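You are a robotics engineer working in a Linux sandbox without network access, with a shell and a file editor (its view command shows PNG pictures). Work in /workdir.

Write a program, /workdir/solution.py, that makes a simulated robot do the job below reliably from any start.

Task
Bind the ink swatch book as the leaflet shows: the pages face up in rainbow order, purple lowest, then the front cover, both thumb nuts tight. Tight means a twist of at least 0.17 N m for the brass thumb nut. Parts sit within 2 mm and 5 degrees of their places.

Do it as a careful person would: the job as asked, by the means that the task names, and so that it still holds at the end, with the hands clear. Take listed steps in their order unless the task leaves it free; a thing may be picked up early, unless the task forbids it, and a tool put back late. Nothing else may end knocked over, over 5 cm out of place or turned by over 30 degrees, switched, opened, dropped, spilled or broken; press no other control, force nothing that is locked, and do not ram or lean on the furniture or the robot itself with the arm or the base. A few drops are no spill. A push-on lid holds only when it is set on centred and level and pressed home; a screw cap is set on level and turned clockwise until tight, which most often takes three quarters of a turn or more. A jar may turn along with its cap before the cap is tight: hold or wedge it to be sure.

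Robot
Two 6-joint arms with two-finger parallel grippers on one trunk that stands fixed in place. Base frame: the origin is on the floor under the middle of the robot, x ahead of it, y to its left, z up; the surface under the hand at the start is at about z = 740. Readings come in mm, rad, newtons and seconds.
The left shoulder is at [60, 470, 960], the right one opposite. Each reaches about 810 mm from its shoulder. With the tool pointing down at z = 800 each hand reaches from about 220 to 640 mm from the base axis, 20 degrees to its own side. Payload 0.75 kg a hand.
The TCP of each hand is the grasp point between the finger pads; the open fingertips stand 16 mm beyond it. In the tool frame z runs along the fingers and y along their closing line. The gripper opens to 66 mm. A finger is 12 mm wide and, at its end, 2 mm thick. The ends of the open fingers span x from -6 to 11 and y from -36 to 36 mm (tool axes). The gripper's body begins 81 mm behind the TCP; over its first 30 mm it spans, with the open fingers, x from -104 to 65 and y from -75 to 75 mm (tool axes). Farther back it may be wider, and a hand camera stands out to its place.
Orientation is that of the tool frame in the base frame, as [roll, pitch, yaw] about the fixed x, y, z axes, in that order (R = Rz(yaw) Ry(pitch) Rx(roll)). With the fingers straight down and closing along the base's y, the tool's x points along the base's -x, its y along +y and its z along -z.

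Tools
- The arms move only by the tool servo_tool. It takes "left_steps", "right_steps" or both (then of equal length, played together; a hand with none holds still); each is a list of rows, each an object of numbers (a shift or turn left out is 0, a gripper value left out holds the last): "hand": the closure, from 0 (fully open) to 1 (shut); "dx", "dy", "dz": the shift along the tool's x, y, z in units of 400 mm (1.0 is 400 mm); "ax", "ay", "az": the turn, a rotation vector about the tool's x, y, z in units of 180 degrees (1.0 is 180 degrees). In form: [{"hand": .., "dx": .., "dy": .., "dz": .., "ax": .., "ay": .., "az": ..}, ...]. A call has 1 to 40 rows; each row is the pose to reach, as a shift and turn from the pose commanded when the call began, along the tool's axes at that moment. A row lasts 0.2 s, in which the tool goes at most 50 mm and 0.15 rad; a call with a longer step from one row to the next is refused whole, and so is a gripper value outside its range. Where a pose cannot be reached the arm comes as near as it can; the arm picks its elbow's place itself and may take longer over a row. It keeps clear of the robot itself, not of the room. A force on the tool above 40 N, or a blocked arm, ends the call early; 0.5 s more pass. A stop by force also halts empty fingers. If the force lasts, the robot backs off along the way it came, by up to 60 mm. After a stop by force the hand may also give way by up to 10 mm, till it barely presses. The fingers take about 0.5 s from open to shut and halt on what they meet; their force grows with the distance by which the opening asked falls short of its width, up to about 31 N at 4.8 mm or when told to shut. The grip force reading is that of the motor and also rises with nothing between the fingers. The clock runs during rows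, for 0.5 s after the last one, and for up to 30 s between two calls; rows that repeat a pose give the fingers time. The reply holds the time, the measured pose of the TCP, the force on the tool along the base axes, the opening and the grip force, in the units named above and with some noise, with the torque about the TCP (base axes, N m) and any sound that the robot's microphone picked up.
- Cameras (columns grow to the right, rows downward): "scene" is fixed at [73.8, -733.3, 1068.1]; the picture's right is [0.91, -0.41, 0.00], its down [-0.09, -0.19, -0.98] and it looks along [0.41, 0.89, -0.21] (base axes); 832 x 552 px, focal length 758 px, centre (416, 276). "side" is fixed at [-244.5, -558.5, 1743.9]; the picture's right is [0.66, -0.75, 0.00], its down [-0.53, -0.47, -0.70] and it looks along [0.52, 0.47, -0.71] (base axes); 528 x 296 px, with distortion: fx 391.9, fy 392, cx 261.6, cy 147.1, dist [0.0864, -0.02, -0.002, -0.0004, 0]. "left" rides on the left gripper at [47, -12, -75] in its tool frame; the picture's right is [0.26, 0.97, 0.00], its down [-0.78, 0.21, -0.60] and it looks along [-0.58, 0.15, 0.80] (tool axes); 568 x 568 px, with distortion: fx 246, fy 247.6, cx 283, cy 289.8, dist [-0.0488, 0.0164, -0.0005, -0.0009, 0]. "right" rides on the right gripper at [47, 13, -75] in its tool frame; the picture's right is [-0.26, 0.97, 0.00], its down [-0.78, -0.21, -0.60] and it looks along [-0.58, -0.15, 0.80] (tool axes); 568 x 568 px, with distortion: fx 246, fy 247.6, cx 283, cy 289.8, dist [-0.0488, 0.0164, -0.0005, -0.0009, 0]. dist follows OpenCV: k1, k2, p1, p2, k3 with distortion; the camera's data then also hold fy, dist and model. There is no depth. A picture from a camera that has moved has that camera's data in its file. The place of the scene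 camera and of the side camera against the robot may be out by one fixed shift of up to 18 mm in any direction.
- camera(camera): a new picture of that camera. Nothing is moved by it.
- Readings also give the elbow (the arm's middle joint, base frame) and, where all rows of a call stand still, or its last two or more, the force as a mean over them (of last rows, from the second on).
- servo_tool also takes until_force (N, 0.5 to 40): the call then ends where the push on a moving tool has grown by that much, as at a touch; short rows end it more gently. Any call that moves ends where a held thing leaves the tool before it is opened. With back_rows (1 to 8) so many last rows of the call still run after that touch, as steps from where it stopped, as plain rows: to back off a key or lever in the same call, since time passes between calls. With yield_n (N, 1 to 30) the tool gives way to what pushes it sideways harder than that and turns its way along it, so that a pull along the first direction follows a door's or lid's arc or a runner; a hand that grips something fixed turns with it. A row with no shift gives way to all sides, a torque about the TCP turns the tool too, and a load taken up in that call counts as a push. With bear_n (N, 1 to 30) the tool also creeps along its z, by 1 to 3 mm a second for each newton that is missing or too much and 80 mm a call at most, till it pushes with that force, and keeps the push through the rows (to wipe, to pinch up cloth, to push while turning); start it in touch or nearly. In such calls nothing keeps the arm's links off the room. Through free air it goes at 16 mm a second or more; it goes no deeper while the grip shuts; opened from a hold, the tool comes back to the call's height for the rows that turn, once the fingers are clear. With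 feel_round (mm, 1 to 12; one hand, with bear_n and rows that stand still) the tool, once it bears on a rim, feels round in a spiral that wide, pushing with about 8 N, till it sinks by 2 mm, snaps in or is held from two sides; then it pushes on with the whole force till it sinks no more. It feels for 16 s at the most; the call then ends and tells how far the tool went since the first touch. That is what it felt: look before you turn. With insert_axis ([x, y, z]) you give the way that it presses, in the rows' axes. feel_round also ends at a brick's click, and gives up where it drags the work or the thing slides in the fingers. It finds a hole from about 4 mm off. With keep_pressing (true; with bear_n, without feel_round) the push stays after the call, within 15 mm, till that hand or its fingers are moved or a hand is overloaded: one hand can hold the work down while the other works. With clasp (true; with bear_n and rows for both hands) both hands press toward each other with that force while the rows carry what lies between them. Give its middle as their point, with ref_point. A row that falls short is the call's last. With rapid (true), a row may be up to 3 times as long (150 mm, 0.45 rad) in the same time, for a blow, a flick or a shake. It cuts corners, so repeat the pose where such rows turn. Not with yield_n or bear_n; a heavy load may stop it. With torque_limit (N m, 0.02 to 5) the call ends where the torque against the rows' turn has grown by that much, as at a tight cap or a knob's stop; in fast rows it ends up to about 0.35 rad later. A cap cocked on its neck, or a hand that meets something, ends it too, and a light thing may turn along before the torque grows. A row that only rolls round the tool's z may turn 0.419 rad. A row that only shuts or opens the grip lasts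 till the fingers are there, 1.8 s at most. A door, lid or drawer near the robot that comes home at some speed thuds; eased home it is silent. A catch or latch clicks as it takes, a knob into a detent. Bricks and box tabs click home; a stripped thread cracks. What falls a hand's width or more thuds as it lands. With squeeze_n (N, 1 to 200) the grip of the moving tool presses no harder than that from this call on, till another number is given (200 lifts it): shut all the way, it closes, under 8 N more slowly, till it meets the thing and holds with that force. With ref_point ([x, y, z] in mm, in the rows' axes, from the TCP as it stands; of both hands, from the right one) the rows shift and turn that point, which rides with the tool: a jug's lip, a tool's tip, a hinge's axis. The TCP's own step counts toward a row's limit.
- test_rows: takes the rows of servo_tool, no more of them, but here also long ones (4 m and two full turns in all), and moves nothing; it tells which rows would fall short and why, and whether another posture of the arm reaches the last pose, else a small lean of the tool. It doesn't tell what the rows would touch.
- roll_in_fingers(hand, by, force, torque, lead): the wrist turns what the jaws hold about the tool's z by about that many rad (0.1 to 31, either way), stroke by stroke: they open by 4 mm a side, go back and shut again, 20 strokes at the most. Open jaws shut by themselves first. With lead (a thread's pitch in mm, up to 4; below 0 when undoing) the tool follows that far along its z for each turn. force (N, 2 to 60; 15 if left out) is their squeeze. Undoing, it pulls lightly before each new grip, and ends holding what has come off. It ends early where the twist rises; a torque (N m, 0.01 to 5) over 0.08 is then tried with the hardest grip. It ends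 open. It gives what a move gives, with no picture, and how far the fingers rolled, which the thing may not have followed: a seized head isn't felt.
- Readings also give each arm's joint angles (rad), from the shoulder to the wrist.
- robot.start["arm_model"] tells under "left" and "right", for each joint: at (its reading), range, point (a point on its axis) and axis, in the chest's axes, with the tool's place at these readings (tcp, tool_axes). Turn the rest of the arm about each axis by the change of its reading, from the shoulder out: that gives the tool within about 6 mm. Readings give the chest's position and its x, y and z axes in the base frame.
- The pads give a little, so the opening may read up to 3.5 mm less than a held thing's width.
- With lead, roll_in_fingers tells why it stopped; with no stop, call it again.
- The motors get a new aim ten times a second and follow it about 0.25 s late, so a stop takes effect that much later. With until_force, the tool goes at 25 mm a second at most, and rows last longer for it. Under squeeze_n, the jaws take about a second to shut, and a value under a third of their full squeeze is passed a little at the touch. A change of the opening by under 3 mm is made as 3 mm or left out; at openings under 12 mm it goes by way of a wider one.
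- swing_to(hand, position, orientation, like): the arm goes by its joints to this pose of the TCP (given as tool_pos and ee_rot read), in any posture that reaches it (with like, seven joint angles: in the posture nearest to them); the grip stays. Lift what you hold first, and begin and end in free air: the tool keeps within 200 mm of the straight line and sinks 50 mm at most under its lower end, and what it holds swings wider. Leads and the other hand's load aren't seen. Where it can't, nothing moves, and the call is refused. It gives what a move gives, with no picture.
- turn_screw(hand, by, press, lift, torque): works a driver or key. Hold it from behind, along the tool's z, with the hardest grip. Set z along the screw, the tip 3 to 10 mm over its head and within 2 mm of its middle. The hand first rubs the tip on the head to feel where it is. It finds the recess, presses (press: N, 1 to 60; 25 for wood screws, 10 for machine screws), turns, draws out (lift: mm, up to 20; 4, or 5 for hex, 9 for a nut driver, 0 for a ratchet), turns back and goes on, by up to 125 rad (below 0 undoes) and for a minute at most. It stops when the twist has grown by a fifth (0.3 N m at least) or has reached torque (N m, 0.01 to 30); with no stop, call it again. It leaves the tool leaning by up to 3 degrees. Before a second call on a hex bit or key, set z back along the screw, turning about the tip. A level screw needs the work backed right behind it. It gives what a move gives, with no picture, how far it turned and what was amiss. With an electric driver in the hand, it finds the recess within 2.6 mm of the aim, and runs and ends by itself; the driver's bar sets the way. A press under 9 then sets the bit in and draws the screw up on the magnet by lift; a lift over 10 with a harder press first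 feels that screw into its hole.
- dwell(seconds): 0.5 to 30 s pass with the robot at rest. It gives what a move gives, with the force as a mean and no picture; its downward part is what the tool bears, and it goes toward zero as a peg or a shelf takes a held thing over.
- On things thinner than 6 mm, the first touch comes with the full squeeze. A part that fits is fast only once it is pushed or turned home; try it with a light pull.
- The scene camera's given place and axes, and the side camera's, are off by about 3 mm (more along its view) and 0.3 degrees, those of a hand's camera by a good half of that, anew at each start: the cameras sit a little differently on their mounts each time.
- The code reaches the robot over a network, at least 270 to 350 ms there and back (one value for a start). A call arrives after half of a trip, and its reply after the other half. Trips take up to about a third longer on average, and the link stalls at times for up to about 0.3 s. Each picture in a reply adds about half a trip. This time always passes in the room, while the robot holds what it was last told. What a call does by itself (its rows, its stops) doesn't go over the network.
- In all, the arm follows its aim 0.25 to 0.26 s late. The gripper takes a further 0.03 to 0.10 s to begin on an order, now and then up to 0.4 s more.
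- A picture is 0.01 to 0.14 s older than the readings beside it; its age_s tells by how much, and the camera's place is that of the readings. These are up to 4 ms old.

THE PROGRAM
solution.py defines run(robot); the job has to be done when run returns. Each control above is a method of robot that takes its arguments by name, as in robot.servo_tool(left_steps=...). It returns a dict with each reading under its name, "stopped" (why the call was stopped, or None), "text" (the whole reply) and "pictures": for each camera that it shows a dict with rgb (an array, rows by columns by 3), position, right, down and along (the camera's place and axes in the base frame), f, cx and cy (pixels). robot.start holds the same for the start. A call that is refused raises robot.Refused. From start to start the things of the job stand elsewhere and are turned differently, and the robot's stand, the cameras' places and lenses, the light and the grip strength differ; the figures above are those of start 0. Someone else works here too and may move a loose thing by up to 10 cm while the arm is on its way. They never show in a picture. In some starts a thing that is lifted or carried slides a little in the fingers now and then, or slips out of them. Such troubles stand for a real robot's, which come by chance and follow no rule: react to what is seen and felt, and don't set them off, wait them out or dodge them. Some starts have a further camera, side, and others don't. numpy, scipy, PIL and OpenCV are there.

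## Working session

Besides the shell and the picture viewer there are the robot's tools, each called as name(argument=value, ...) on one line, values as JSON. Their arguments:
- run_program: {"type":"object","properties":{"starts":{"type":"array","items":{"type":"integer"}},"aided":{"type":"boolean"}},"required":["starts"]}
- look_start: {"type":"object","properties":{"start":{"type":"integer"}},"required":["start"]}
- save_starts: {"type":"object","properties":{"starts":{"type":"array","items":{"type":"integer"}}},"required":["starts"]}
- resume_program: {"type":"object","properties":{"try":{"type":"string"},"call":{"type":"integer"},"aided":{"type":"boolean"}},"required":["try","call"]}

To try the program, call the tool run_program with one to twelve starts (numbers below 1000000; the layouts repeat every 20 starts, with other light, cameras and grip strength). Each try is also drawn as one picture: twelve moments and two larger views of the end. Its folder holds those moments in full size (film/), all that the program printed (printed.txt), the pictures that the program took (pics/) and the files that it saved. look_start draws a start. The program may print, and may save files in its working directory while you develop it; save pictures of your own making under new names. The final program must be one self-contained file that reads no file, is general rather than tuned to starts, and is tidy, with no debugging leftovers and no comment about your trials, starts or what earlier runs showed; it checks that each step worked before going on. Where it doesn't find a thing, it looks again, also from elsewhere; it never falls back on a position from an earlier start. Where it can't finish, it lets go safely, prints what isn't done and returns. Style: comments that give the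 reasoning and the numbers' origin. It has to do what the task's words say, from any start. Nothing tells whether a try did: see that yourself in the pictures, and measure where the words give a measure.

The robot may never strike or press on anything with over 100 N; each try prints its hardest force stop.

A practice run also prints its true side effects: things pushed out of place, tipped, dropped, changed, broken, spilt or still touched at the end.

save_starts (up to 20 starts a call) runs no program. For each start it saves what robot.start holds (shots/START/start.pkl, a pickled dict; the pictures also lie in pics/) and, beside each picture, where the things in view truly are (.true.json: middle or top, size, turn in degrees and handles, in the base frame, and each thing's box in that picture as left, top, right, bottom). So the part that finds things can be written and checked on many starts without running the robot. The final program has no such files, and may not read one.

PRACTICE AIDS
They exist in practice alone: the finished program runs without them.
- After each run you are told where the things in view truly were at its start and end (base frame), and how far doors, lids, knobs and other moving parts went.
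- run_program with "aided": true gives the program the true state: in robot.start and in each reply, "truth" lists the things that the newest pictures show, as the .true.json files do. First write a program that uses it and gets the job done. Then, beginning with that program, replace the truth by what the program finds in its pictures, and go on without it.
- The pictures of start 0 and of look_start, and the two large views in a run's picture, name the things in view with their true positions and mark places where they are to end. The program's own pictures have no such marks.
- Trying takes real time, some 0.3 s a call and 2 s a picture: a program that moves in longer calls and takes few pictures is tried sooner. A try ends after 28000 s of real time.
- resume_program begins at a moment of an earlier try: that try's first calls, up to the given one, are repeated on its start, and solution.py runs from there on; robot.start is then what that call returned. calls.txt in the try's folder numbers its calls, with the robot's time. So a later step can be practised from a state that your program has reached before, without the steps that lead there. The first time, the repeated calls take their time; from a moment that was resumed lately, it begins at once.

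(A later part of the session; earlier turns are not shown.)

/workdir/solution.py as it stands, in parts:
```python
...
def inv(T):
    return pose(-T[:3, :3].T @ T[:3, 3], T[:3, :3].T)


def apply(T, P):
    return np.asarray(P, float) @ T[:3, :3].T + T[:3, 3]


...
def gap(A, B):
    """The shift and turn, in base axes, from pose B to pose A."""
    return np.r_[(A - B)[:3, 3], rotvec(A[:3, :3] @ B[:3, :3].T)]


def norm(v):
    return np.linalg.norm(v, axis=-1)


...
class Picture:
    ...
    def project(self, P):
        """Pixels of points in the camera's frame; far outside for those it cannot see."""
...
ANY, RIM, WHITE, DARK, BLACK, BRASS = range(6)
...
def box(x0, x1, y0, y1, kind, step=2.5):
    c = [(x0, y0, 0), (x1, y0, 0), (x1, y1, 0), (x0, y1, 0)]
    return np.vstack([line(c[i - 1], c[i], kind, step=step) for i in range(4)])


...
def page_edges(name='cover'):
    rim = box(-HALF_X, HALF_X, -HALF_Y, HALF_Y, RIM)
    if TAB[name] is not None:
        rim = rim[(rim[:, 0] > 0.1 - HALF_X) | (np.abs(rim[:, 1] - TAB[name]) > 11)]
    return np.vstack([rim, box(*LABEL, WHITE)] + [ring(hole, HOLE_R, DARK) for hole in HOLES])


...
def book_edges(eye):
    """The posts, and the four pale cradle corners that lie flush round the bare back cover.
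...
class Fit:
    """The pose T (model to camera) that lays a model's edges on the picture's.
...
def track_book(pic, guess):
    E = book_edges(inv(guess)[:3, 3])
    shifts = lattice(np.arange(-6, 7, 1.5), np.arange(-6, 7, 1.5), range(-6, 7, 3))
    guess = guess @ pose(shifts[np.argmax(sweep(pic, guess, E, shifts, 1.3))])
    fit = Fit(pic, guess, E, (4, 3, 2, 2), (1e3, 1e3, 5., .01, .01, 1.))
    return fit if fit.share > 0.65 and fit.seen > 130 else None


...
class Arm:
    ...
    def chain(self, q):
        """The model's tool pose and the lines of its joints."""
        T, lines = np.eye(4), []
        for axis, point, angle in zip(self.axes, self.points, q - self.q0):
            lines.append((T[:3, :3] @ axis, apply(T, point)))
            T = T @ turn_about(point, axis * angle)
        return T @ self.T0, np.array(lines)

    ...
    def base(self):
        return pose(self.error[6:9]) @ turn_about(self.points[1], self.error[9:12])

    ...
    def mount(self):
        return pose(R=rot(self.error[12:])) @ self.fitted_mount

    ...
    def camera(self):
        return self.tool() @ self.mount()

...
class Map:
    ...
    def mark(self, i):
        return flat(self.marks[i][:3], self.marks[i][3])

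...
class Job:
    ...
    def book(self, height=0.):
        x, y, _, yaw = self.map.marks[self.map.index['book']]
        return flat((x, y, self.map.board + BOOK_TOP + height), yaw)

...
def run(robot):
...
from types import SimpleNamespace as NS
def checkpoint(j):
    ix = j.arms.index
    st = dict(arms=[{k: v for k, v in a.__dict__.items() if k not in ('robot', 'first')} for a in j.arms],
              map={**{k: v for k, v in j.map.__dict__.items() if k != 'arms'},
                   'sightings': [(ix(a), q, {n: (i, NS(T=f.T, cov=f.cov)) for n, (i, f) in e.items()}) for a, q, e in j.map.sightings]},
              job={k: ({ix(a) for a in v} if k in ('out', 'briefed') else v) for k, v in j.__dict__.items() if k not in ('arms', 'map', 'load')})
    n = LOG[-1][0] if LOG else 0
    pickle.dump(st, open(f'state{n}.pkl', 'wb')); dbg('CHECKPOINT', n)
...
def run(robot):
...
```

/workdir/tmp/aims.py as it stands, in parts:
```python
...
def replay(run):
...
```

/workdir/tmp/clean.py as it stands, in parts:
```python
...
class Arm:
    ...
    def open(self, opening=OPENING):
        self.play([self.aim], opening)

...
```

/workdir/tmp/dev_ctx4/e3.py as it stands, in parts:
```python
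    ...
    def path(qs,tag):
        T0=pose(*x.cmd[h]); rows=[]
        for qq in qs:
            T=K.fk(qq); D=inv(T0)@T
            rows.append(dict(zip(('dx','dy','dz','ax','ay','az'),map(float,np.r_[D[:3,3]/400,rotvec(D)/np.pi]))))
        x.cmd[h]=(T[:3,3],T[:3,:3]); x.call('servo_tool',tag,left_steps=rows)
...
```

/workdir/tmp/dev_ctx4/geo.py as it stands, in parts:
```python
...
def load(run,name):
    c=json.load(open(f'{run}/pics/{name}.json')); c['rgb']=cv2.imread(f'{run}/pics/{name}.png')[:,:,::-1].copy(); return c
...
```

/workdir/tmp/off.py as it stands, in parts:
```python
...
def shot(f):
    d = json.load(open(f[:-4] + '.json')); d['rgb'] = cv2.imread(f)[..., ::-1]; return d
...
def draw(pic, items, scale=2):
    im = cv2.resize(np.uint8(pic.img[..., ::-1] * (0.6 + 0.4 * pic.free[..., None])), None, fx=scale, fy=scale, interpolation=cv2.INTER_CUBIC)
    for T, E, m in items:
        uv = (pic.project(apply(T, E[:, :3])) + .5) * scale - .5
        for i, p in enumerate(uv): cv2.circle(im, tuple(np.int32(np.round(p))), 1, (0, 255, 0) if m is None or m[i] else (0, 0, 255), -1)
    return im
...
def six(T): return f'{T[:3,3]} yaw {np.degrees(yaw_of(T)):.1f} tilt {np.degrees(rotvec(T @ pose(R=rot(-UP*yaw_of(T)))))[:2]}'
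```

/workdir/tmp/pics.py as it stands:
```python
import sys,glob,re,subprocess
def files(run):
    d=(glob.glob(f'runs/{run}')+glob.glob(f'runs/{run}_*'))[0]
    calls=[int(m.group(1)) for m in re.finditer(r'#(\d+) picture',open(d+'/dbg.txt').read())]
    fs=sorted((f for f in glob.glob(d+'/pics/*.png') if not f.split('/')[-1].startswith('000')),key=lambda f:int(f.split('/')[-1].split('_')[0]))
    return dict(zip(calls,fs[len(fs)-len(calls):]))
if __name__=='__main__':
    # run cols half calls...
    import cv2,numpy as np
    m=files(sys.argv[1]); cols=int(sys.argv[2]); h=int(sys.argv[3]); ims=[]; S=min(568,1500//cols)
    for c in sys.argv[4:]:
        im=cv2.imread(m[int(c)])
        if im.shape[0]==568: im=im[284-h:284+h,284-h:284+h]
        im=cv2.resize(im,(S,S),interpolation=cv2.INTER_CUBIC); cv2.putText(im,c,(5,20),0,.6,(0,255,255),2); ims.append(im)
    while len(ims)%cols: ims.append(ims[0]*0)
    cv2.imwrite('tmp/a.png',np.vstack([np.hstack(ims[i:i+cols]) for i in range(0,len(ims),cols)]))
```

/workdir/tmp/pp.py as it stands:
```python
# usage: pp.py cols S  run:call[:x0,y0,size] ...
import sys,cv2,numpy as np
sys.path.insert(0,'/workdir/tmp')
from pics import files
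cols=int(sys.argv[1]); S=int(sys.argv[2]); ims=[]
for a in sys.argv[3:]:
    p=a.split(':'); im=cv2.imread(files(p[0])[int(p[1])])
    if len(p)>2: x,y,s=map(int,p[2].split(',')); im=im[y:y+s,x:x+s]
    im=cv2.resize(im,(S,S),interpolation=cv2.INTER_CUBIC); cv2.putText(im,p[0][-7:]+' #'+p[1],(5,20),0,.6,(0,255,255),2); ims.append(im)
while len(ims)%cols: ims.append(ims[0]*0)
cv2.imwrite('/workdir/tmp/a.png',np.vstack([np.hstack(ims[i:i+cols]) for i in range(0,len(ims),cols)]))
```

```bash
cd /workdir && head -105 runs/019_start113/dbg.txt | cut -c1-230
```

```text
[   0.0]     saw green(0.88,[-0.   0.1  0.1]) purple(0.95,[-0.1  0.2  0.3]) cover(0.87,[ 0. -0. -0.]) yellow(0.96,[-0.1 -0.2  0.4]) | marks 4
[   0.0]     saw green(0.94,[-0.3 -0.2  0.2]) orange(0.90,[ 0.  0. -0.]) purple(0.98,[ 0.4 -0.5 -1.7]) | marks 5
[   7.4]    #4 picture left
[   7.4]     saw cover(0.80,[-0.   0.2 -0.4]) book(0.79,[ 0. -0.  0.]) | marks 6
[   7.4] CHECKPOINT 4
[   7.4] BIND purple [411.14 -55.22 764.62] yaw -0.9 tilt [0. 0.] book [416.59 133.76 766.6 ] yaw -1.1 tilt [0. 0.]
[   7.4]   plan left [ 1. 12. 15.  0.] relay False
[  11.4]    #7 picture left
[  11.4]     saw book(0.75,[-0.1 -0.  -0.1]) | marks 6
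[  16.1]    #10 picture left
[  16.1]     saw red(0.94,[-0.1 -0.2  0.2]) cover(0.89,[-0.   0.   0.6]) book(0.79,[-0.1  0.2 -0.4]) | marks 7
[  23.3]   approach left [411.09 -41.66 799.84] x 1 miss [ 0.67 -2.3   5.61 -0.04 -0.52 -0.07] lag [ -3.66   1.22  16.66   8.79 -10.9   -6.56] #12 F [0.0, -0.6, 1.1] M [0.08, -0.01, -0.04] w 66.0 g 0.0
[  24.6]    #14 picture left
[  24.6]     saw purple(0.92,[0.1 0.  0.1]) | marks 7
[  34.9]   approach left [415.89 -46.24 782.17] x 3 miss [-0.58  0.98 -1.1   0.23  0.28 -0.03] lag [ -2.11  -1.51  18.59   4.22 -14.58  -4.63] #17 F [-1.5, 1.5, 1.2] M [0.06, 0.08, 0.0] w 66.0 g 0.0
[  36.3]   lower 3.9 went [-0.58  0.98 -4.9   0.24  0.21 -0.05] #18 F [-2.4, 4.5, 1.0] M [0.07, 0.08, -0.01] w 66.0 g 0.0
[  38.5]   shut went [ 1.11 -0.51 -0.59 -0.18 -0.22 -0.11] #19 F [-0.8, 1.4, 1.3] M [0.0, 0.02, -0.01] w 47.4 g 10.3
[  41.8]    #22 picture left
[  41.8]     saw  | marks 7
[  41.8]   held [416.78 -58.46 808.21] yaw -1.6 tilt [ 0.27 -0.45] slip [ 0.15 -2.03  1.57 -0.66 -0.58 -0.2 ]
[  41.8] DROP purple 6 15
[  49.3] RECOVER <run_path>.Trouble: dropped on purpose
[  53.4]   open went [ 0.   -0.3   0.11 -0.11  0.01  0.  ] #26 F [4.6, -4.6, -0.5] M [0.12, 0.06, -0.02] w 65.7 g 0.0
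[  53.4]    #27 picture scene
[  53.4] TRUTH {'name': 'purple swatch page', 'centre': [417.0, -53.0, 761.0], 'yaw': -90.0, 'tilt': 0, 'foot_top_z': [760.0, 763.0]}
[  53.4] BIND purple False book [416.22 132.32 766.13] yaw -1.6 tilt [0. 0.]
[  62.1]    #31 picture right
[  62.1]     saw cover(0.88,[0.  0.2 0.2]) purple(0.96,[-0. -0.  0.]) orange(0.94,[-0.   0.1 -0.3]) | marks 8
[  62.1]   plan left [ 1. 16. 15.  0.] relay False
[  71.0]    #35 picture left
[  71.0]     saw orange(0.77,[ 2.8 -2.4 -7.4]) book(0.81,[-0.2  0.2 -0. ]) | marks 8
[  75.7]    #38 picture left
[  75.7]     saw red(0.93,[-0.  -0.3  0.1]) cover(0.89,[-0.4 -0.2  0.9]) book(0.81,[-0.3  0.  -0.1]) | marks 8
[  82.9]   approach left [420.03 -36.56 798.5 ] x 1 miss [-0.6   0.71 -0.53  0.04 -0.11  0.03] lag [ -2.33   0.2   14.65   4.73 -12.1   -4.73] #40 F [-2.2, 2.0, 1.0] M [0.07, 0.04, -0.02] w 65.7 g 0.0
[  84.2]    #42 picture left
[  84.2]     saw purple(0.92,[ 0.1 -0.1 -0. ]) | marks 8
[  90.8]   approach left [422.08 -38.07 781.32] x 2 miss [ 0.44 -0.66  0.73  0.02 -0.23  0.06] lag [ -2.48  -0.15  13.67   5.3  -10.19  -4.33] #44 F [0.4, -0.8, 1.0] M [0.09, 0.08, -0.02] w 65.7 g 0.1
[  92.2]   lower 5.7 went [-0.67  0.8  -6.29  0.12  0.16 -0.03] #45 F [-0.2, -0.8, 0.9] M [0.08, 0.05, -0.05] w 65.7 g 0.0
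[  94.4]   shut went [ 0.12  0.2  -0.38 -0.17  0.11 -0.31] #46 F [0.3, -0.5, 2.1] M [0.11, 0.08, -0.01] w 47.4 g 10.8
[  97.7]    #49 picture left
[  97.7]     saw  | marks 8
[  97.7]   held [423.34 -54.05 805.51] yaw -1.0 tilt [ 0.4  -0.16] slip [ 0.21 -0.67  0.71 -0.23 -0.21 -0.05]
[ 105.8]   approach left [419.88 151.73 827.73] x 1 miss [-0.9  -0.32  2.57 -0.49 -0.09  0.03] lag [-2.09  4.03 10.19  0.91 -8.44 -1.17] #51 F [0.0, -1.0, 0.9] M [0.06, 0.09, -0.02] w 47.4 g 10.6
[ 107.1]    #53 picture left
[ 107.1]     saw cover(0.97,[-5.9  2.1  7.4]) | marks 9
[ 107.1]   held [418.94 133.81 818.01] yaw -0.7 tilt [-0.41  0.12] slip [ 0.01  0.05 -0.12  0.07  0.05  0.04]
[ 124.8]   approach left [420.   151.79 817.94] x 5 miss [ 0.44  0.43  0.42 -0.1   0.21  0.09] lag [-2.04  8.82  7.67 -1.3  -6.05  1.23] #58 F [0.4, -0.3, 0.4] M [0.05, 0.07, -0.03] w 47.4 g 10.6
[ 128.0]   lower 10.0 went [ 1.93 -1.1  -9.71 -0.5  -0.49  0.17] #60 F [-0.1, 0.6, 7.0] M [0.01, 0.03, -0.03] w 47.1 g 9.3
[ 129.2]    #62 picture left
[ 129.2]     saw  | marks 9
[ 129.2]   held [421.78 133.28 799.52] yaw -0.3 tilt [ -0.15 -10.28] slip [-0.21 -0.15  3.69  0.51 -9.94  0.05]
[ 133.7]   approach left [423.05 152.   824.45] x 1 miss [-0.31 -0.13 -0.65  0.21  0.12  0.26] lag [-2.45  8.32  7.98 -0.55 -6.29 -1.12] #63 F [-0.4, -0.4, 1.6] M [0.03, 0.1, -0.02] w 46.5 g 10.0
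[ 135.0]    #65 picture left
[ 135.0]     saw  | marks 9
[ 135.0]   held [421.01 134.22 815.01] yaw -0.5 tilt [ 0.17 -0.68] slip [ 0.06 -0.06  0.09 -0.04 -0.8  -0.11]
[ 146.4]   approach left [423.07 152.05 813.85] x 3 miss [ 0.27 -0.32  0.33 -0.05 -0.15 -0.21] lag [-2.39  8.92  7.73 -0.51 -5.14  0.61] #68 F [0.0, -0.8, 0.7] M [0.07, 0.05, -0.01] w 46.5 g 10.2
[ 150.5]    #70 servo_tool ['stopped in row 3 (left hand): the held thing left the tool; the commanded pose is now the measured one']
[ 150.5] RECOVER <run_path>.Trouble: the left arm stopped: stopped in row 3 (left hand): the held thing left the tool; the commanded pose is now the measured one
[ 155.2]    #72 servo_tool ['stopped in row 5 (left hand): the held thing left the tool; the commanded pose is now the measured one']
[ 156.6]   open went [-0.39  0.48  0.21 -0.12  0.32 -0.08] #73 F [-1.7, 0.8, -0.5] M [-0.04, -0.09, 0.01] w 66.0 g 0.0
[ 156.6]    #74 picture scene
[ 156.6] TRUTH {'name': 'purple swatch page', 'centre': [410.0, 139.0, 782.0], 'yaw': -88.0, 'tilt': 38, 'foot_top_z': [760.0, 803.0]}
[ 156.6] BIND purple False book [420.01 134.29 765.93] yaw -0.6 tilt [0. 0.]
[ 166.5]    #78 picture right
[ 166.5]     saw orange(0.95,[-0.   0.4 -0.2]) cover(0.92,[ 0.  -2.8  2. ]) | marks 9
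[ 174.5]    #82 picture left
[ 174.5]     saw purple(0.91,[-1.2 -0.3  1.9]) cover(0.81,[-0.2 -0.2  1.5]) | marks 10
[ 174.5]   plan left [1. 0. 0. 0.] relay False
[ 178.8]    #85 picture left
[ 178.8]     saw purple(0.92,[-1.5 -0.3  2.2]) | marks 10
[ 184.0]    #88 picture left
[ 184.0]     saw purple(0.93,[-1.8 -0.   2.2]) red(0.93,[-0.  -0.3  0.2]) cover(0.89,[-0.1 -0.4  0.7]) | marks 10
[ 190.8]    #91 picture left
[ 190.8]     saw orange(0.97,[-2.1  1.1  1.1]) | marks 10
[ 196.3]    #94 picture left
[ 196.3]     saw blue(0.93,[ -9.9 -12.2  12.3]) cover(0.88,[-0.2 -0.2  0.8]) | marks 12
[ 201.1]    #97 picture left
[ 201.1]     saw purple(0.93,[-1.5  0.1  1.7]) cover(0.84,[ 0.3 -0.3 -0. ]) | marks 12
[ 205.4]    #100 picture left
[ 205.4]     saw red(0.88,[-0.   0.7 -1.4]) yellow(0.96,[-0.   0.2 -1.4]) cover(0.87,[-3.5  2.8  3.8]) | marks 12
[ 210.6]    #103 picture left
[ 210.6]     saw cover(0.94,[ 1.3 -0.7  0.2]) orange(0.99,[-3.5  1.   5.6]) | marks 12
[ 215.2]    #106 picture left
[ 215.2]     saw purple(0.91,[-1.  -0.5  0.6]) orange(0.91,[-0.  0.  0.]) | marks 13
[ 220.0]    #109 picture left
[ 220.0]     saw cover(0.78,[0.3 0.2 1.2]) | marks 13
[ 225.3]    #112 picture left
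[ 225.3]     saw red(0.94,[-0.6  0.5  0.3]) blue(0.94,[0.1 0.4 0.1]) | marks 13
[ 232.1]    #116 picture right
[ 232.1]     saw green(0.98,[ 0.1 -0.  -0.4]) orange(0.92,[-0.5 -1.   2.5]) | marks 13
[ 239.3]    #120 picture left
[ 239.3]     saw blue(0.91,[ 0.5  0.1 -0.7]) red(0.93,[ 0.4  0.5 -1.4]) | marks 13
[ 244.5]    #123 picture left
[ 244.5]     saw orange(0.92,[ 0.1 -0.   1.3]) | marks 13
[ 250.6]    #126 picture left
[ 250.6]     saw yellow(0.94,[-0.1 -0.  -0.9]) cover(0.87,[-2.   1.1  1.5]) blue(0.71,[ 2.6 -0.8 -1.9]) | marks 14
[ 257.8]    #130 picture right
[ 257.8]     saw green(0.94,[-0.2  0.4 -0.2]) cover(0.70,[ 1.4  1.1 -1.1]) | marks 15
[ 266.1]    #134 picture left
[ 266.1]     saw yellow(0.87,[-0.2  0.4 -0.8]) red(0.85,[-1.1 -0.5  0.8]) green(0.98,[-0.1 -2.5 -2.1]) | marks 15
[ 270.4]    #137 picture left
[ 270.4]     saw green(0.97,[-1.4  1.   2.1]) orange(0.97,[-7.4  2.3  6.3]) | marks 15
[ 275.8]    #140 picture left
[ 275.8]     saw red(0.88,[-0.3 -2.7  2.6]) cover(0.86,[-0.5 -0.4  0.6]) | marks 15
[ 280.9]    #143 picture left
```

```bash
cd /workdir && python3 tmp/pp.py 3 600 019_start113:35 019_start113:38 019_start113:53 019_start113:62 019_start113:65 019_start113:82; ls runs/019_start113
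```

```text
calls.txt
dbg.txt
film
film.png
log.pkl
pics
printed.txt
solution.py
state4.pkl
```

View /workdir/tmp/a.png

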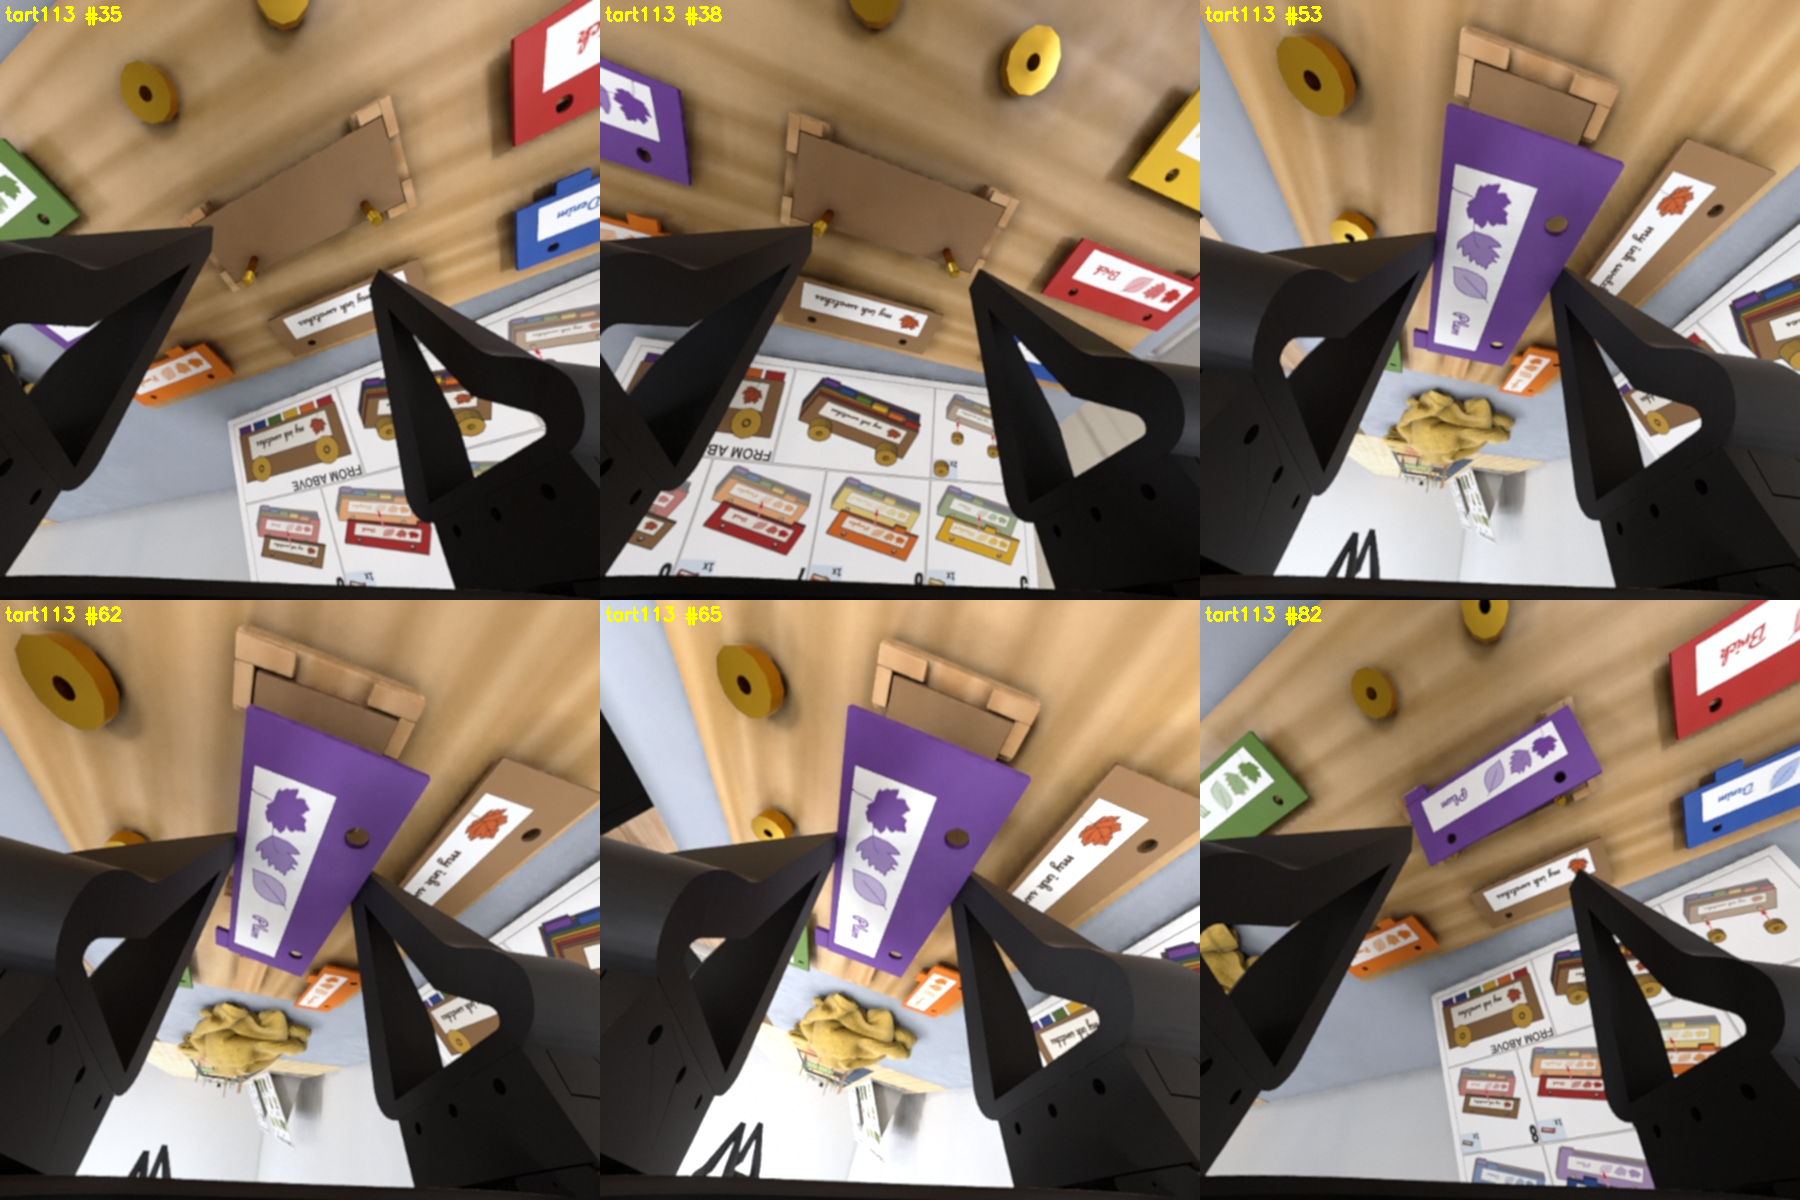

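save_starts(starts=[113])

```text
shots/113: start.pkl, pics/000_scene.true.json, pics/000_right.true.json, pics/000_left.true.json, pics/000_side.true.json
```

```bash
cd /workdir && ls runs/019_start113/pics | head -20; cat tmp/pics.py; ls tmp/*.py | tr '\n' ' '; grep -l "class Fake\|class Replay" tmp/*.py; python3 - <<'E'
import pickle
L=pickle.load(open('/workdir/runs/019_start113/log.pkl','rb'))
for n,name,k,r in L:
    if n in (35,53,62,65):
        print(n,[ (t['name'],t['centre'],t['yaw'],t['tilt']) for t in r['truth'] if 'centre' in t and 'tilt' in t and ('purple' in t['name'] or 'posts' in t['name'] or 'cover' in t['name'])])
E
```

```text
000_left.json
000_left.png
000_right.json
000_right.png
000_scene.json
000_scene.png
000_side.json
000_side.png
005_left.json
005_left.png
009_left.json
009_left.png
012_left.json
012_left.png
018_left.json
018_left.png
028_left.json
028_left.png
035_scene.json
035_scene.png
import sys,glob,re,subprocess
def files(run):
    d=(glob.glob(f'runs/{run}')+glob.glob(f'runs/{run}_*'))[0]
    calls=[int(m.group(1)) for m in re.finditer(r'#(\d+) picture',open(d+'/dbg.txt').read())]
    fs=sorted((f for f in glob.glob(d+'/pics/*.png') if not f.split('/')[-1].startswith('000')),key=lambda f:int(f.split('/')[-1].split('_')[0]))
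    return dict(zip(calls,fs[len(fs)-len(calls):]))
if __name__=='__main__':
    # run cols half calls...
    import cv2,numpy as np
    m=files(sys.argv[1]); cols=int(sys.argv[2]); h=int(sys.argv[3]); ims=[]; S=min(568,1500//cols)
    for c in sys.argv[4:]:
        im=cv2.imread(m[int(c)])
        if im.shape[0]==568: im=im[284-h:284+h,284-h:284+h]
        im=cv2.resize(im,(S,S),interpolation=cv2.INTER_CUBIC); cv2.putText(im,c,(5,20),0,.6,(0,255,255),2); ims.append(im)
    while len(ims)%cols: ims.append(ims[0]*0)
    cv2.imwrite('tmp/a.png',np.vstack([np.hstack(ims[i:i+cols]) for i in range(0,len(ims),cols)]))
tmp/a_vision_pre.py tmp/aims.py tmp/an3.py tmp/an5.py tmp/an6.py tmp/c.py tmp/clean.py tmp/crop.py tmp/d.py tmp/fing.py tmp/fing2.py tmp/k1.py tmp/mont.py tmp/off.py tmp/off5.py tmp/offp.py tmp/pics.py tmp/pp.py tmp/reach.py tmp/summ.py tmp/t1.py tmp/t10.py tmp/t11.py tmp/t12.py tmp/t13.py tmp/t14.py tmp/t14b.py tmp/t14c.py tmp/t15.py tmp/t16.py tmp/t17.py tmp/t18.py tmp/t19.py tmp/t2.py tmp/t20.py tmp/t21.py tmp/t22.py tmp/t23.py tmp/t3.py tmp/t4.py tmp/t5.py tmp/t6.py tmp/t7.py tmp/t8.py tmp/t9.py tmp/t_det.py tmp/t_f.py tmp/t_map.py tmp/t_plan.py tmp/t_plan5.py tmp/t_v.py tmp/tight.py 35 [('purple swatch page', [417.0, -53.0, 761.0], -90.0, 0), ('front cover', [512.0, 135.0, 761.0], -90.0, 0), ('back cover with posts', [420.0, 135.0, 780.0], -90.0, 0)]
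53 [('purple swatch page', [417.0, 134.0, 817.0], -90.0, 1), ('front cover', [512.0, 135.0, 761.0], -90.0, 0), ('back cover with posts', [420.0, 135.0, 780.0], -90.0, 0)]
62 [('purple swatch page', [420.0, 134.0, 798.0], -90.0, 11), ('front cover', [512.0, 135.0, 761.0], -90.0, 0), ('back cover with posts', [421.0, 135.0, 780.0], -90.0, 0)]
65 [('purple swatch page', [419.0, 135.0, 815.0], -90.0, 1), ('front cover', [512.0, 135.0, 761.0], -90.0, 0), ('back cover with posts', [420.0, 135.0, 780.0], -90.0, 0)]
```

```bash
cd /workdir && cat > tmp/replay.py <<'E'
"""Replays a logged run offline with the current vision/map code: only the entries to the map are redone."""
from off import *
import os
def start_of(run):
    n=run.split('start')[1]; s=pickle.load(open(f'/workdir/shots/{n}/start.pkl','rb'))
    for side in ('left','right'):
        s['pictures'][side]['rgb']=cv2.imread(f'/workdir/runs/{run}/pics/000_{side}.png')[...,::-1]
    return s
class Done(Exception): pass
class Robot:
    class Refused(Exception): pass
    def __init__(s,run,last=10**9):
        s.start=start_of(run); s.L=pickle.load(open(f'/workdir/runs/{run}/log.pkl','rb')); s.i=0; s.files=files(run); s.last=last
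    def __getattr__(s,name):
        def call(**k):
            if s.i>=min(len(s.L),s.last): raise Done()
            n,nm,kk,r=s.L[s.i]; s.i+=1
            assert nm==name,(n,nm,name)
            r=dict(r)
            if name=='camera': r['pictures']={k['camera']:shot(s.files[n])}
            return r
        return call
E
cat > tmp/t24.py <<'E'
import os,sys
sys.path.insert(0,'/workdir/tmp')
import replay, pickle, numpy as np
R=replay.Robot('019_start113',66)
os.makedirs('/workdir/tmp/rp',exist_ok=True)
src=open('/workdir/runs/019_start113/solution.py').read()
import pics; pics.files=lambda r,m=R.files:m
R.files={k:'/workdir/'+v for k,v in R.files.items()}
os.chdir('/workdir/tmp/rp')
G={}
exec(src,G)
old=G['Map'].add
def add(s,arm,fits):
    old(s,arm,fits)
    if R.i in (38,49,53,62,65):
        j=G['_job'][0] if G['_job'] else None
        j.load0=j.load; 
        st=(s.marks,s.index,[(s.arms.index(a),q,{n:(i,f.T,f.cov,f.share,f.seen) for n,(i,f) in e.items()}) for a,q,e in s.sightings],[a.error.copy() for a in s.arms],s.board,s.heights,j.load and j.load[2])
        G['checkpoint'](j); pickle.dump(st,open(f'x{R.i}.pkl','wb'))
G['Map'].add=add
try: G['run'](R)
except replay.Done: pass
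E
python3 tmp/t24.py; tail -12 tmp/rp/dbg.txt | cut -c1-200; ls tmp/rp
```

```text
  trouble dropped on purpose
  File "<string>", line 1105, in check_load
  File "<string>", line 1011, in enter
  File "/workdir/tmp/t24.py", line 19, in add
    G['checkpoint'](j); pickle.dump(st,open(f'x{R.i}.pkl','wb'))
    ~~~~~~~~~~~~~~~^^^
  File "<string>", line 1468, in checkpoint
_pickle.PicklingError: Can't pickle <class 'Arm'>: attribute lookup Arm on builtins failed

[  97.7] left [-0.41 -0.77  1.22  1.34 -1.03  1.33] [-0.2  -0.96 -0.66] [-0.07 -0.   -0.01 -0.09  0.07 -0.  ]
[  97.7] right [ 1.19  0.52 -0.67 -3.52  0.29 -2.19] [0.2  0.96 0.63] [-0.1  -0.07 -0.02  0.02  0.07 -0.01]
[  97.7] rests {'green': [332.3, -56.1, 763.3], 'purple': [421.9, -55.0, 763.3], 'cover': [511.2, 132.9, 763.5], 'yellow': [335.2, 321.2, 763.3], 'orange': [508.7, -56.9, 763.3], 'red': [421.6, 322.9,
[  97.7] real 4.160675764083862 calls 49
dbg.txt
log.pkl
state38.pkl
state4.pkl
state49.pkl
x38.pklTraceback (most recent call last):
  File "/workdir/tmp/t24.py", line 21, in <module>
    try: G['run'](R)
         ~~~~~~~~^^^
  File "<string>", line 1482, in run
  File "<string>", line 1547, in _run
  File "<string>", line 1437, in g
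  File "<string>", line 1437, in g
  File "<string>", line 1232, in bind
  File "<string>", line 1090, in grasp
  File "<string>", line 1437, in g
  File "<string>", line 1105, in check_load
  File "<string>", line 1011, in enter
  File "/workdir/tmp/t24.py", line 19, in add
    G['checkpoint'](j); pickle.dump(st,open(f'x{R.i}.pkl','wb'))
    ~~~~~~~~~~~~~~~^^^
  File "<string>", line 1468, in checkpoint
_pickle.PicklingError: Can't pickle <class 'Arm'>: attribute lookup Arm on builtins failed
```

```bash
cd /workdir && cat > tmp/t24.py <<'E'
import os,sys
sys.path.insert(0,'/workdir/tmp')
import replay, pickle, numpy as np, cv2
from off import draw
R=replay.Robot('019_start113',66)
src=open('/workdir/runs/019_start113/solution.py').read()
R.files={k:'/workdir/'+v for k,v in R.files.items()}
os.chdir('/workdir/tmp/rp')
exec(src)
old=Job.enter; ims=[]
def enter(j,arm,pic,*a,**k):
    r=old(j,arm,pic,*a,**k)
    if R.i in (35,38,49,53,62,65):
        print('---',R.i,'book',six(j.book()),'board',j.map.board, np.degrees(arm.error[:6]), arm.error[6:9], np.degrees(arm.error[9:]))
        g=inv(arm.camera())@j.book(); E=book_edges(inv(g)[:3,3])
        if j.load:
            uv=pic.project(apply(inv(arm.mount())@j.load[2],box(-26,26,-65,65,ANY)[:,:3])); cv2.fillConvexPoly(pic.free,cv2.convexHull(np.int32(uv)),0)
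            f=Fit(pic,g,E,(6,4,3,2,2),(5,5,.5,.002,.002,.01)); print('direct',gap(arm.camera()@f.T,j.book())*[1,1,1,57,57,57],f.share,f.seen)
            ims.append(draw(pic,[(g,E,None),(inv(arm.mount())@j.load[2],page_edges('purple'),None),(inv(arm.camera())@j.map.mark(j.rests['cover']),page_edges(),None)],3)[0:1100,550:1700])
        else:
            f=track_book(pic,g); ims.append(draw(pic,[(f.T,E,f.matched)],3)[100:1200,300:1450])
    if R.i==53:
        for a_,q,e in j.map.sightings:
            cam=a_.base()@a_.chain(q+a_.error[:6])[0]@a_.mount()
            print(a_.side,q,' '.join(f"{n}#{i} {gap(cam@f.T,j.map.mark(i))*[1,1,1,57,57,57]} d{norm(f.T[:3,3]):.0f};" for n,(i,f) in e.items()))
        for i,m in enumerate(j.map.marks): print(i,m*[1,1,1,57.3],j.map.heights.get(i))
    return r
Job.enter=enter
try: run(R)
except replay.Done: pass
cv2.imwrite('/workdir/tmp/a.png',cv2.resize(np.vstack([np.hstack(ims[:2]),np.hstack(ims[3:5])]),None,fx=.8,fy=.8,interpolation=cv2.INTER_AREA))
E
python3 tmp/t24.py
```

```text
  trouble dropped on purpose
--- 35 book [418.56 134.15 765.12] yaw -0.7 tilt [0. 0.] board 750.1178394291114 [-0.35 -0.9   1.48  1.43 -1.11  1.25] [-0.15 -0.99 -0.5 ] [-0.06  0.01 -0.02 -0.04  0.02 -0.  ]
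--- 38 book [418.56 134.38 765.46] yaw -0.8 tilt [0. 0.] board 750.4587053834148 [-0.36 -0.93  1.44  1.4  -0.99  1.23] [-0.14 -1.05 -0.62] [-0.06  0.01 -0.02 -0.05 -0.01 -0.  ]
--- 49 book [419.87 134.2  765.32] yaw -0.6 tilt [0. 0.] board 750.3201645248253 [-0.41 -0.77  1.22  1.34 -1.03  1.33] [-0.2  -0.96 -0.66] [-0.07 -0.   -0.01 -0.09  0.07 -0.  ]
direct [ 0. -0.  0.  0. -0. -0.] 0.0 0
--- 53 book [420.01 134.29 765.93] yaw -0.6 tilt [0. 0.] board 750.9314798890027 [-0.41 -0.79  1.12  1.27 -0.86  1.36] [-0.19 -0.99 -0.85] [-0.12  0.03 -0.01 -0.06  0.05 -0.  ]
direct [-1.04  0.87 -0.01 -0.   -0.01  0.12] 0.9166666666666666 60
left [0.88 0.15 1.41 0.   1.59 0.88] green#0 [-0.49  3.31  4.4   1.66 -0.36 -0.05] d416; purple#1 [-3.36  4.59  7.04  2.07 -0.11  0.5 ] d435; cover#2 [-0.06 -0.84  3.24  0.76 -0.58  0.47] d434; yellow#3 [-0.05 -0.13  0.38 -0.42  0.91 -0.01] d407;
right [1.05 0.25 1.15 0.   1.75 1.04] green#0 [ 0.33 -2.4   1.05  0.53 -2.23  0.15] d407; orange#4 [-0.46 -2.24  0.35 -1.03 -2.33 -0.8 ] d484; purple#1 [-0.83 -2.01  1.58  1.56 -0.94  1.  ] d437;
left [ 0.77  0.55  1.33 -0.02  1.26  0.01] cover#2 [0.04 0.36 0.98 0.57 0.23 0.24] d249; book#5 [ 0.6  -0.04 -0.17  0.24 -0.15  0.29] d211;
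left [ 0.76  0.61  1.36 -0.02  1.17 -0.02] book#5 [ 0.2  -0.22 -0.04  0.18 -0.3   0.24] d173;
left [ 0.76  0.61  1.37 -0.02  1.16  0.77] red#6 [-0.05 -0.03  0.03 -0.11  0.9   0.03] d267; cover#2 [-0.12  0.16  0.66 -0.06 -0.03 -0.14] d216; book#5 [-0.06  0.06 -0.41 -0.36 -0.16 -0.36] d172;
left [ 0.92  1.05  0.74  0.14  1.16 -0.74] purple#1 [ 0.03  0.04  0.03  0.06  0.59 -0.01] d130;
left [ 0.91  1.07  0.63  0.14  1.26 -0.74] 
right [0.88 0.96 0.64 0.04 1.49 0.01] cover#2 [ 0.79 -0.87  0.25 -0.02  0.64  0.43] d277; purple#7 [-0.17  0.3  -0.01  0.21  0.31  0.42] d184; orange#4 [-0.04 -0.09 -0.17  0.59 -0.35 -0.12] d217;
left [ 0.76  0.61  1.38 -0.02  1.17 -0.03] orange#4 [ 3.09 -0.98 -7.64  5.48 -1.95  3.98] d309; book#5 [-0.05  0.2  -0.1   0.14 -0.44  0.18] d171;
left [ 0.76  0.61  1.37 -0.02  1.17  0.77] red#6 [-0.02 -0.3  -0.   -0.11  1.02 -0.04] d266; cover#2 [-0.53 -0.05  0.86 -0.14  0.25 -0.26] d216; book#5 [-0.32 -0.   -0.18 -0.36 -0.14 -0.23] d172;
left [ 0.91  1.04  0.76  0.15  1.14 -0.76] purple#7 [ 0.05 -0.06 -0.01 -0.05  0.53 -0.11] d129;
left [ 0.9   1.05  0.68  0.15  1.23 -0.76] 
left [ 0.64  0.53  1.63  0.27  0.86 -1.15] cover#8 [-6.94  2.47  9.6  -0.17  4.32 -0.24] d172;
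0 [332.51 -55.87 763.96  -0.18] 13.0
1 [420.93 -57.05 763.91  -0.47] 13.0
2 [511.34 132.99 764.11  -0.59] 13.0
3 [335.36 321.66 763.93  -0.4 ] 13.0
4 [508.74 -56.86 763.89   0.32] 13.0
5 [420.01 134.29 765.78  -0.63] 15.0
6 [421.79 322.99 763.92  -0.69] 13.0
7 [421.88 -54.93 763.88  -0.8 ] 13.0
8 [510.58 134.39 764.01  -0.73] 13.0
--- 62 book [420.01 134.29 765.93] yaw -0.6 tilt [0. 0.] board 750.9314798890027 [-0.41 -0.79  1.12  1.27 -0.86  1.36] [-0.19 -0.99 -0.85] [-0.12  0.03 -0.01 -0.06  0.05 -0.  ]
direct [-1.38  0.81  0.01  0.   -0.    0.04] 0.875 56
--- 65 book [420.01 134.29 765.93] yaw -0.6 tilt [0. 0.] board 750.9314798890027 [-0.41 -0.79  1.12  1.27 -0.86  1.36] [-0.19 -0.99 -0.85] [-0.12  0.03 -0.01 -0.06  0.05 -0.  ]
direct [-0.84  0.61 -0.42 -0.03 -0.01  0.2 ] 0.9 60
```

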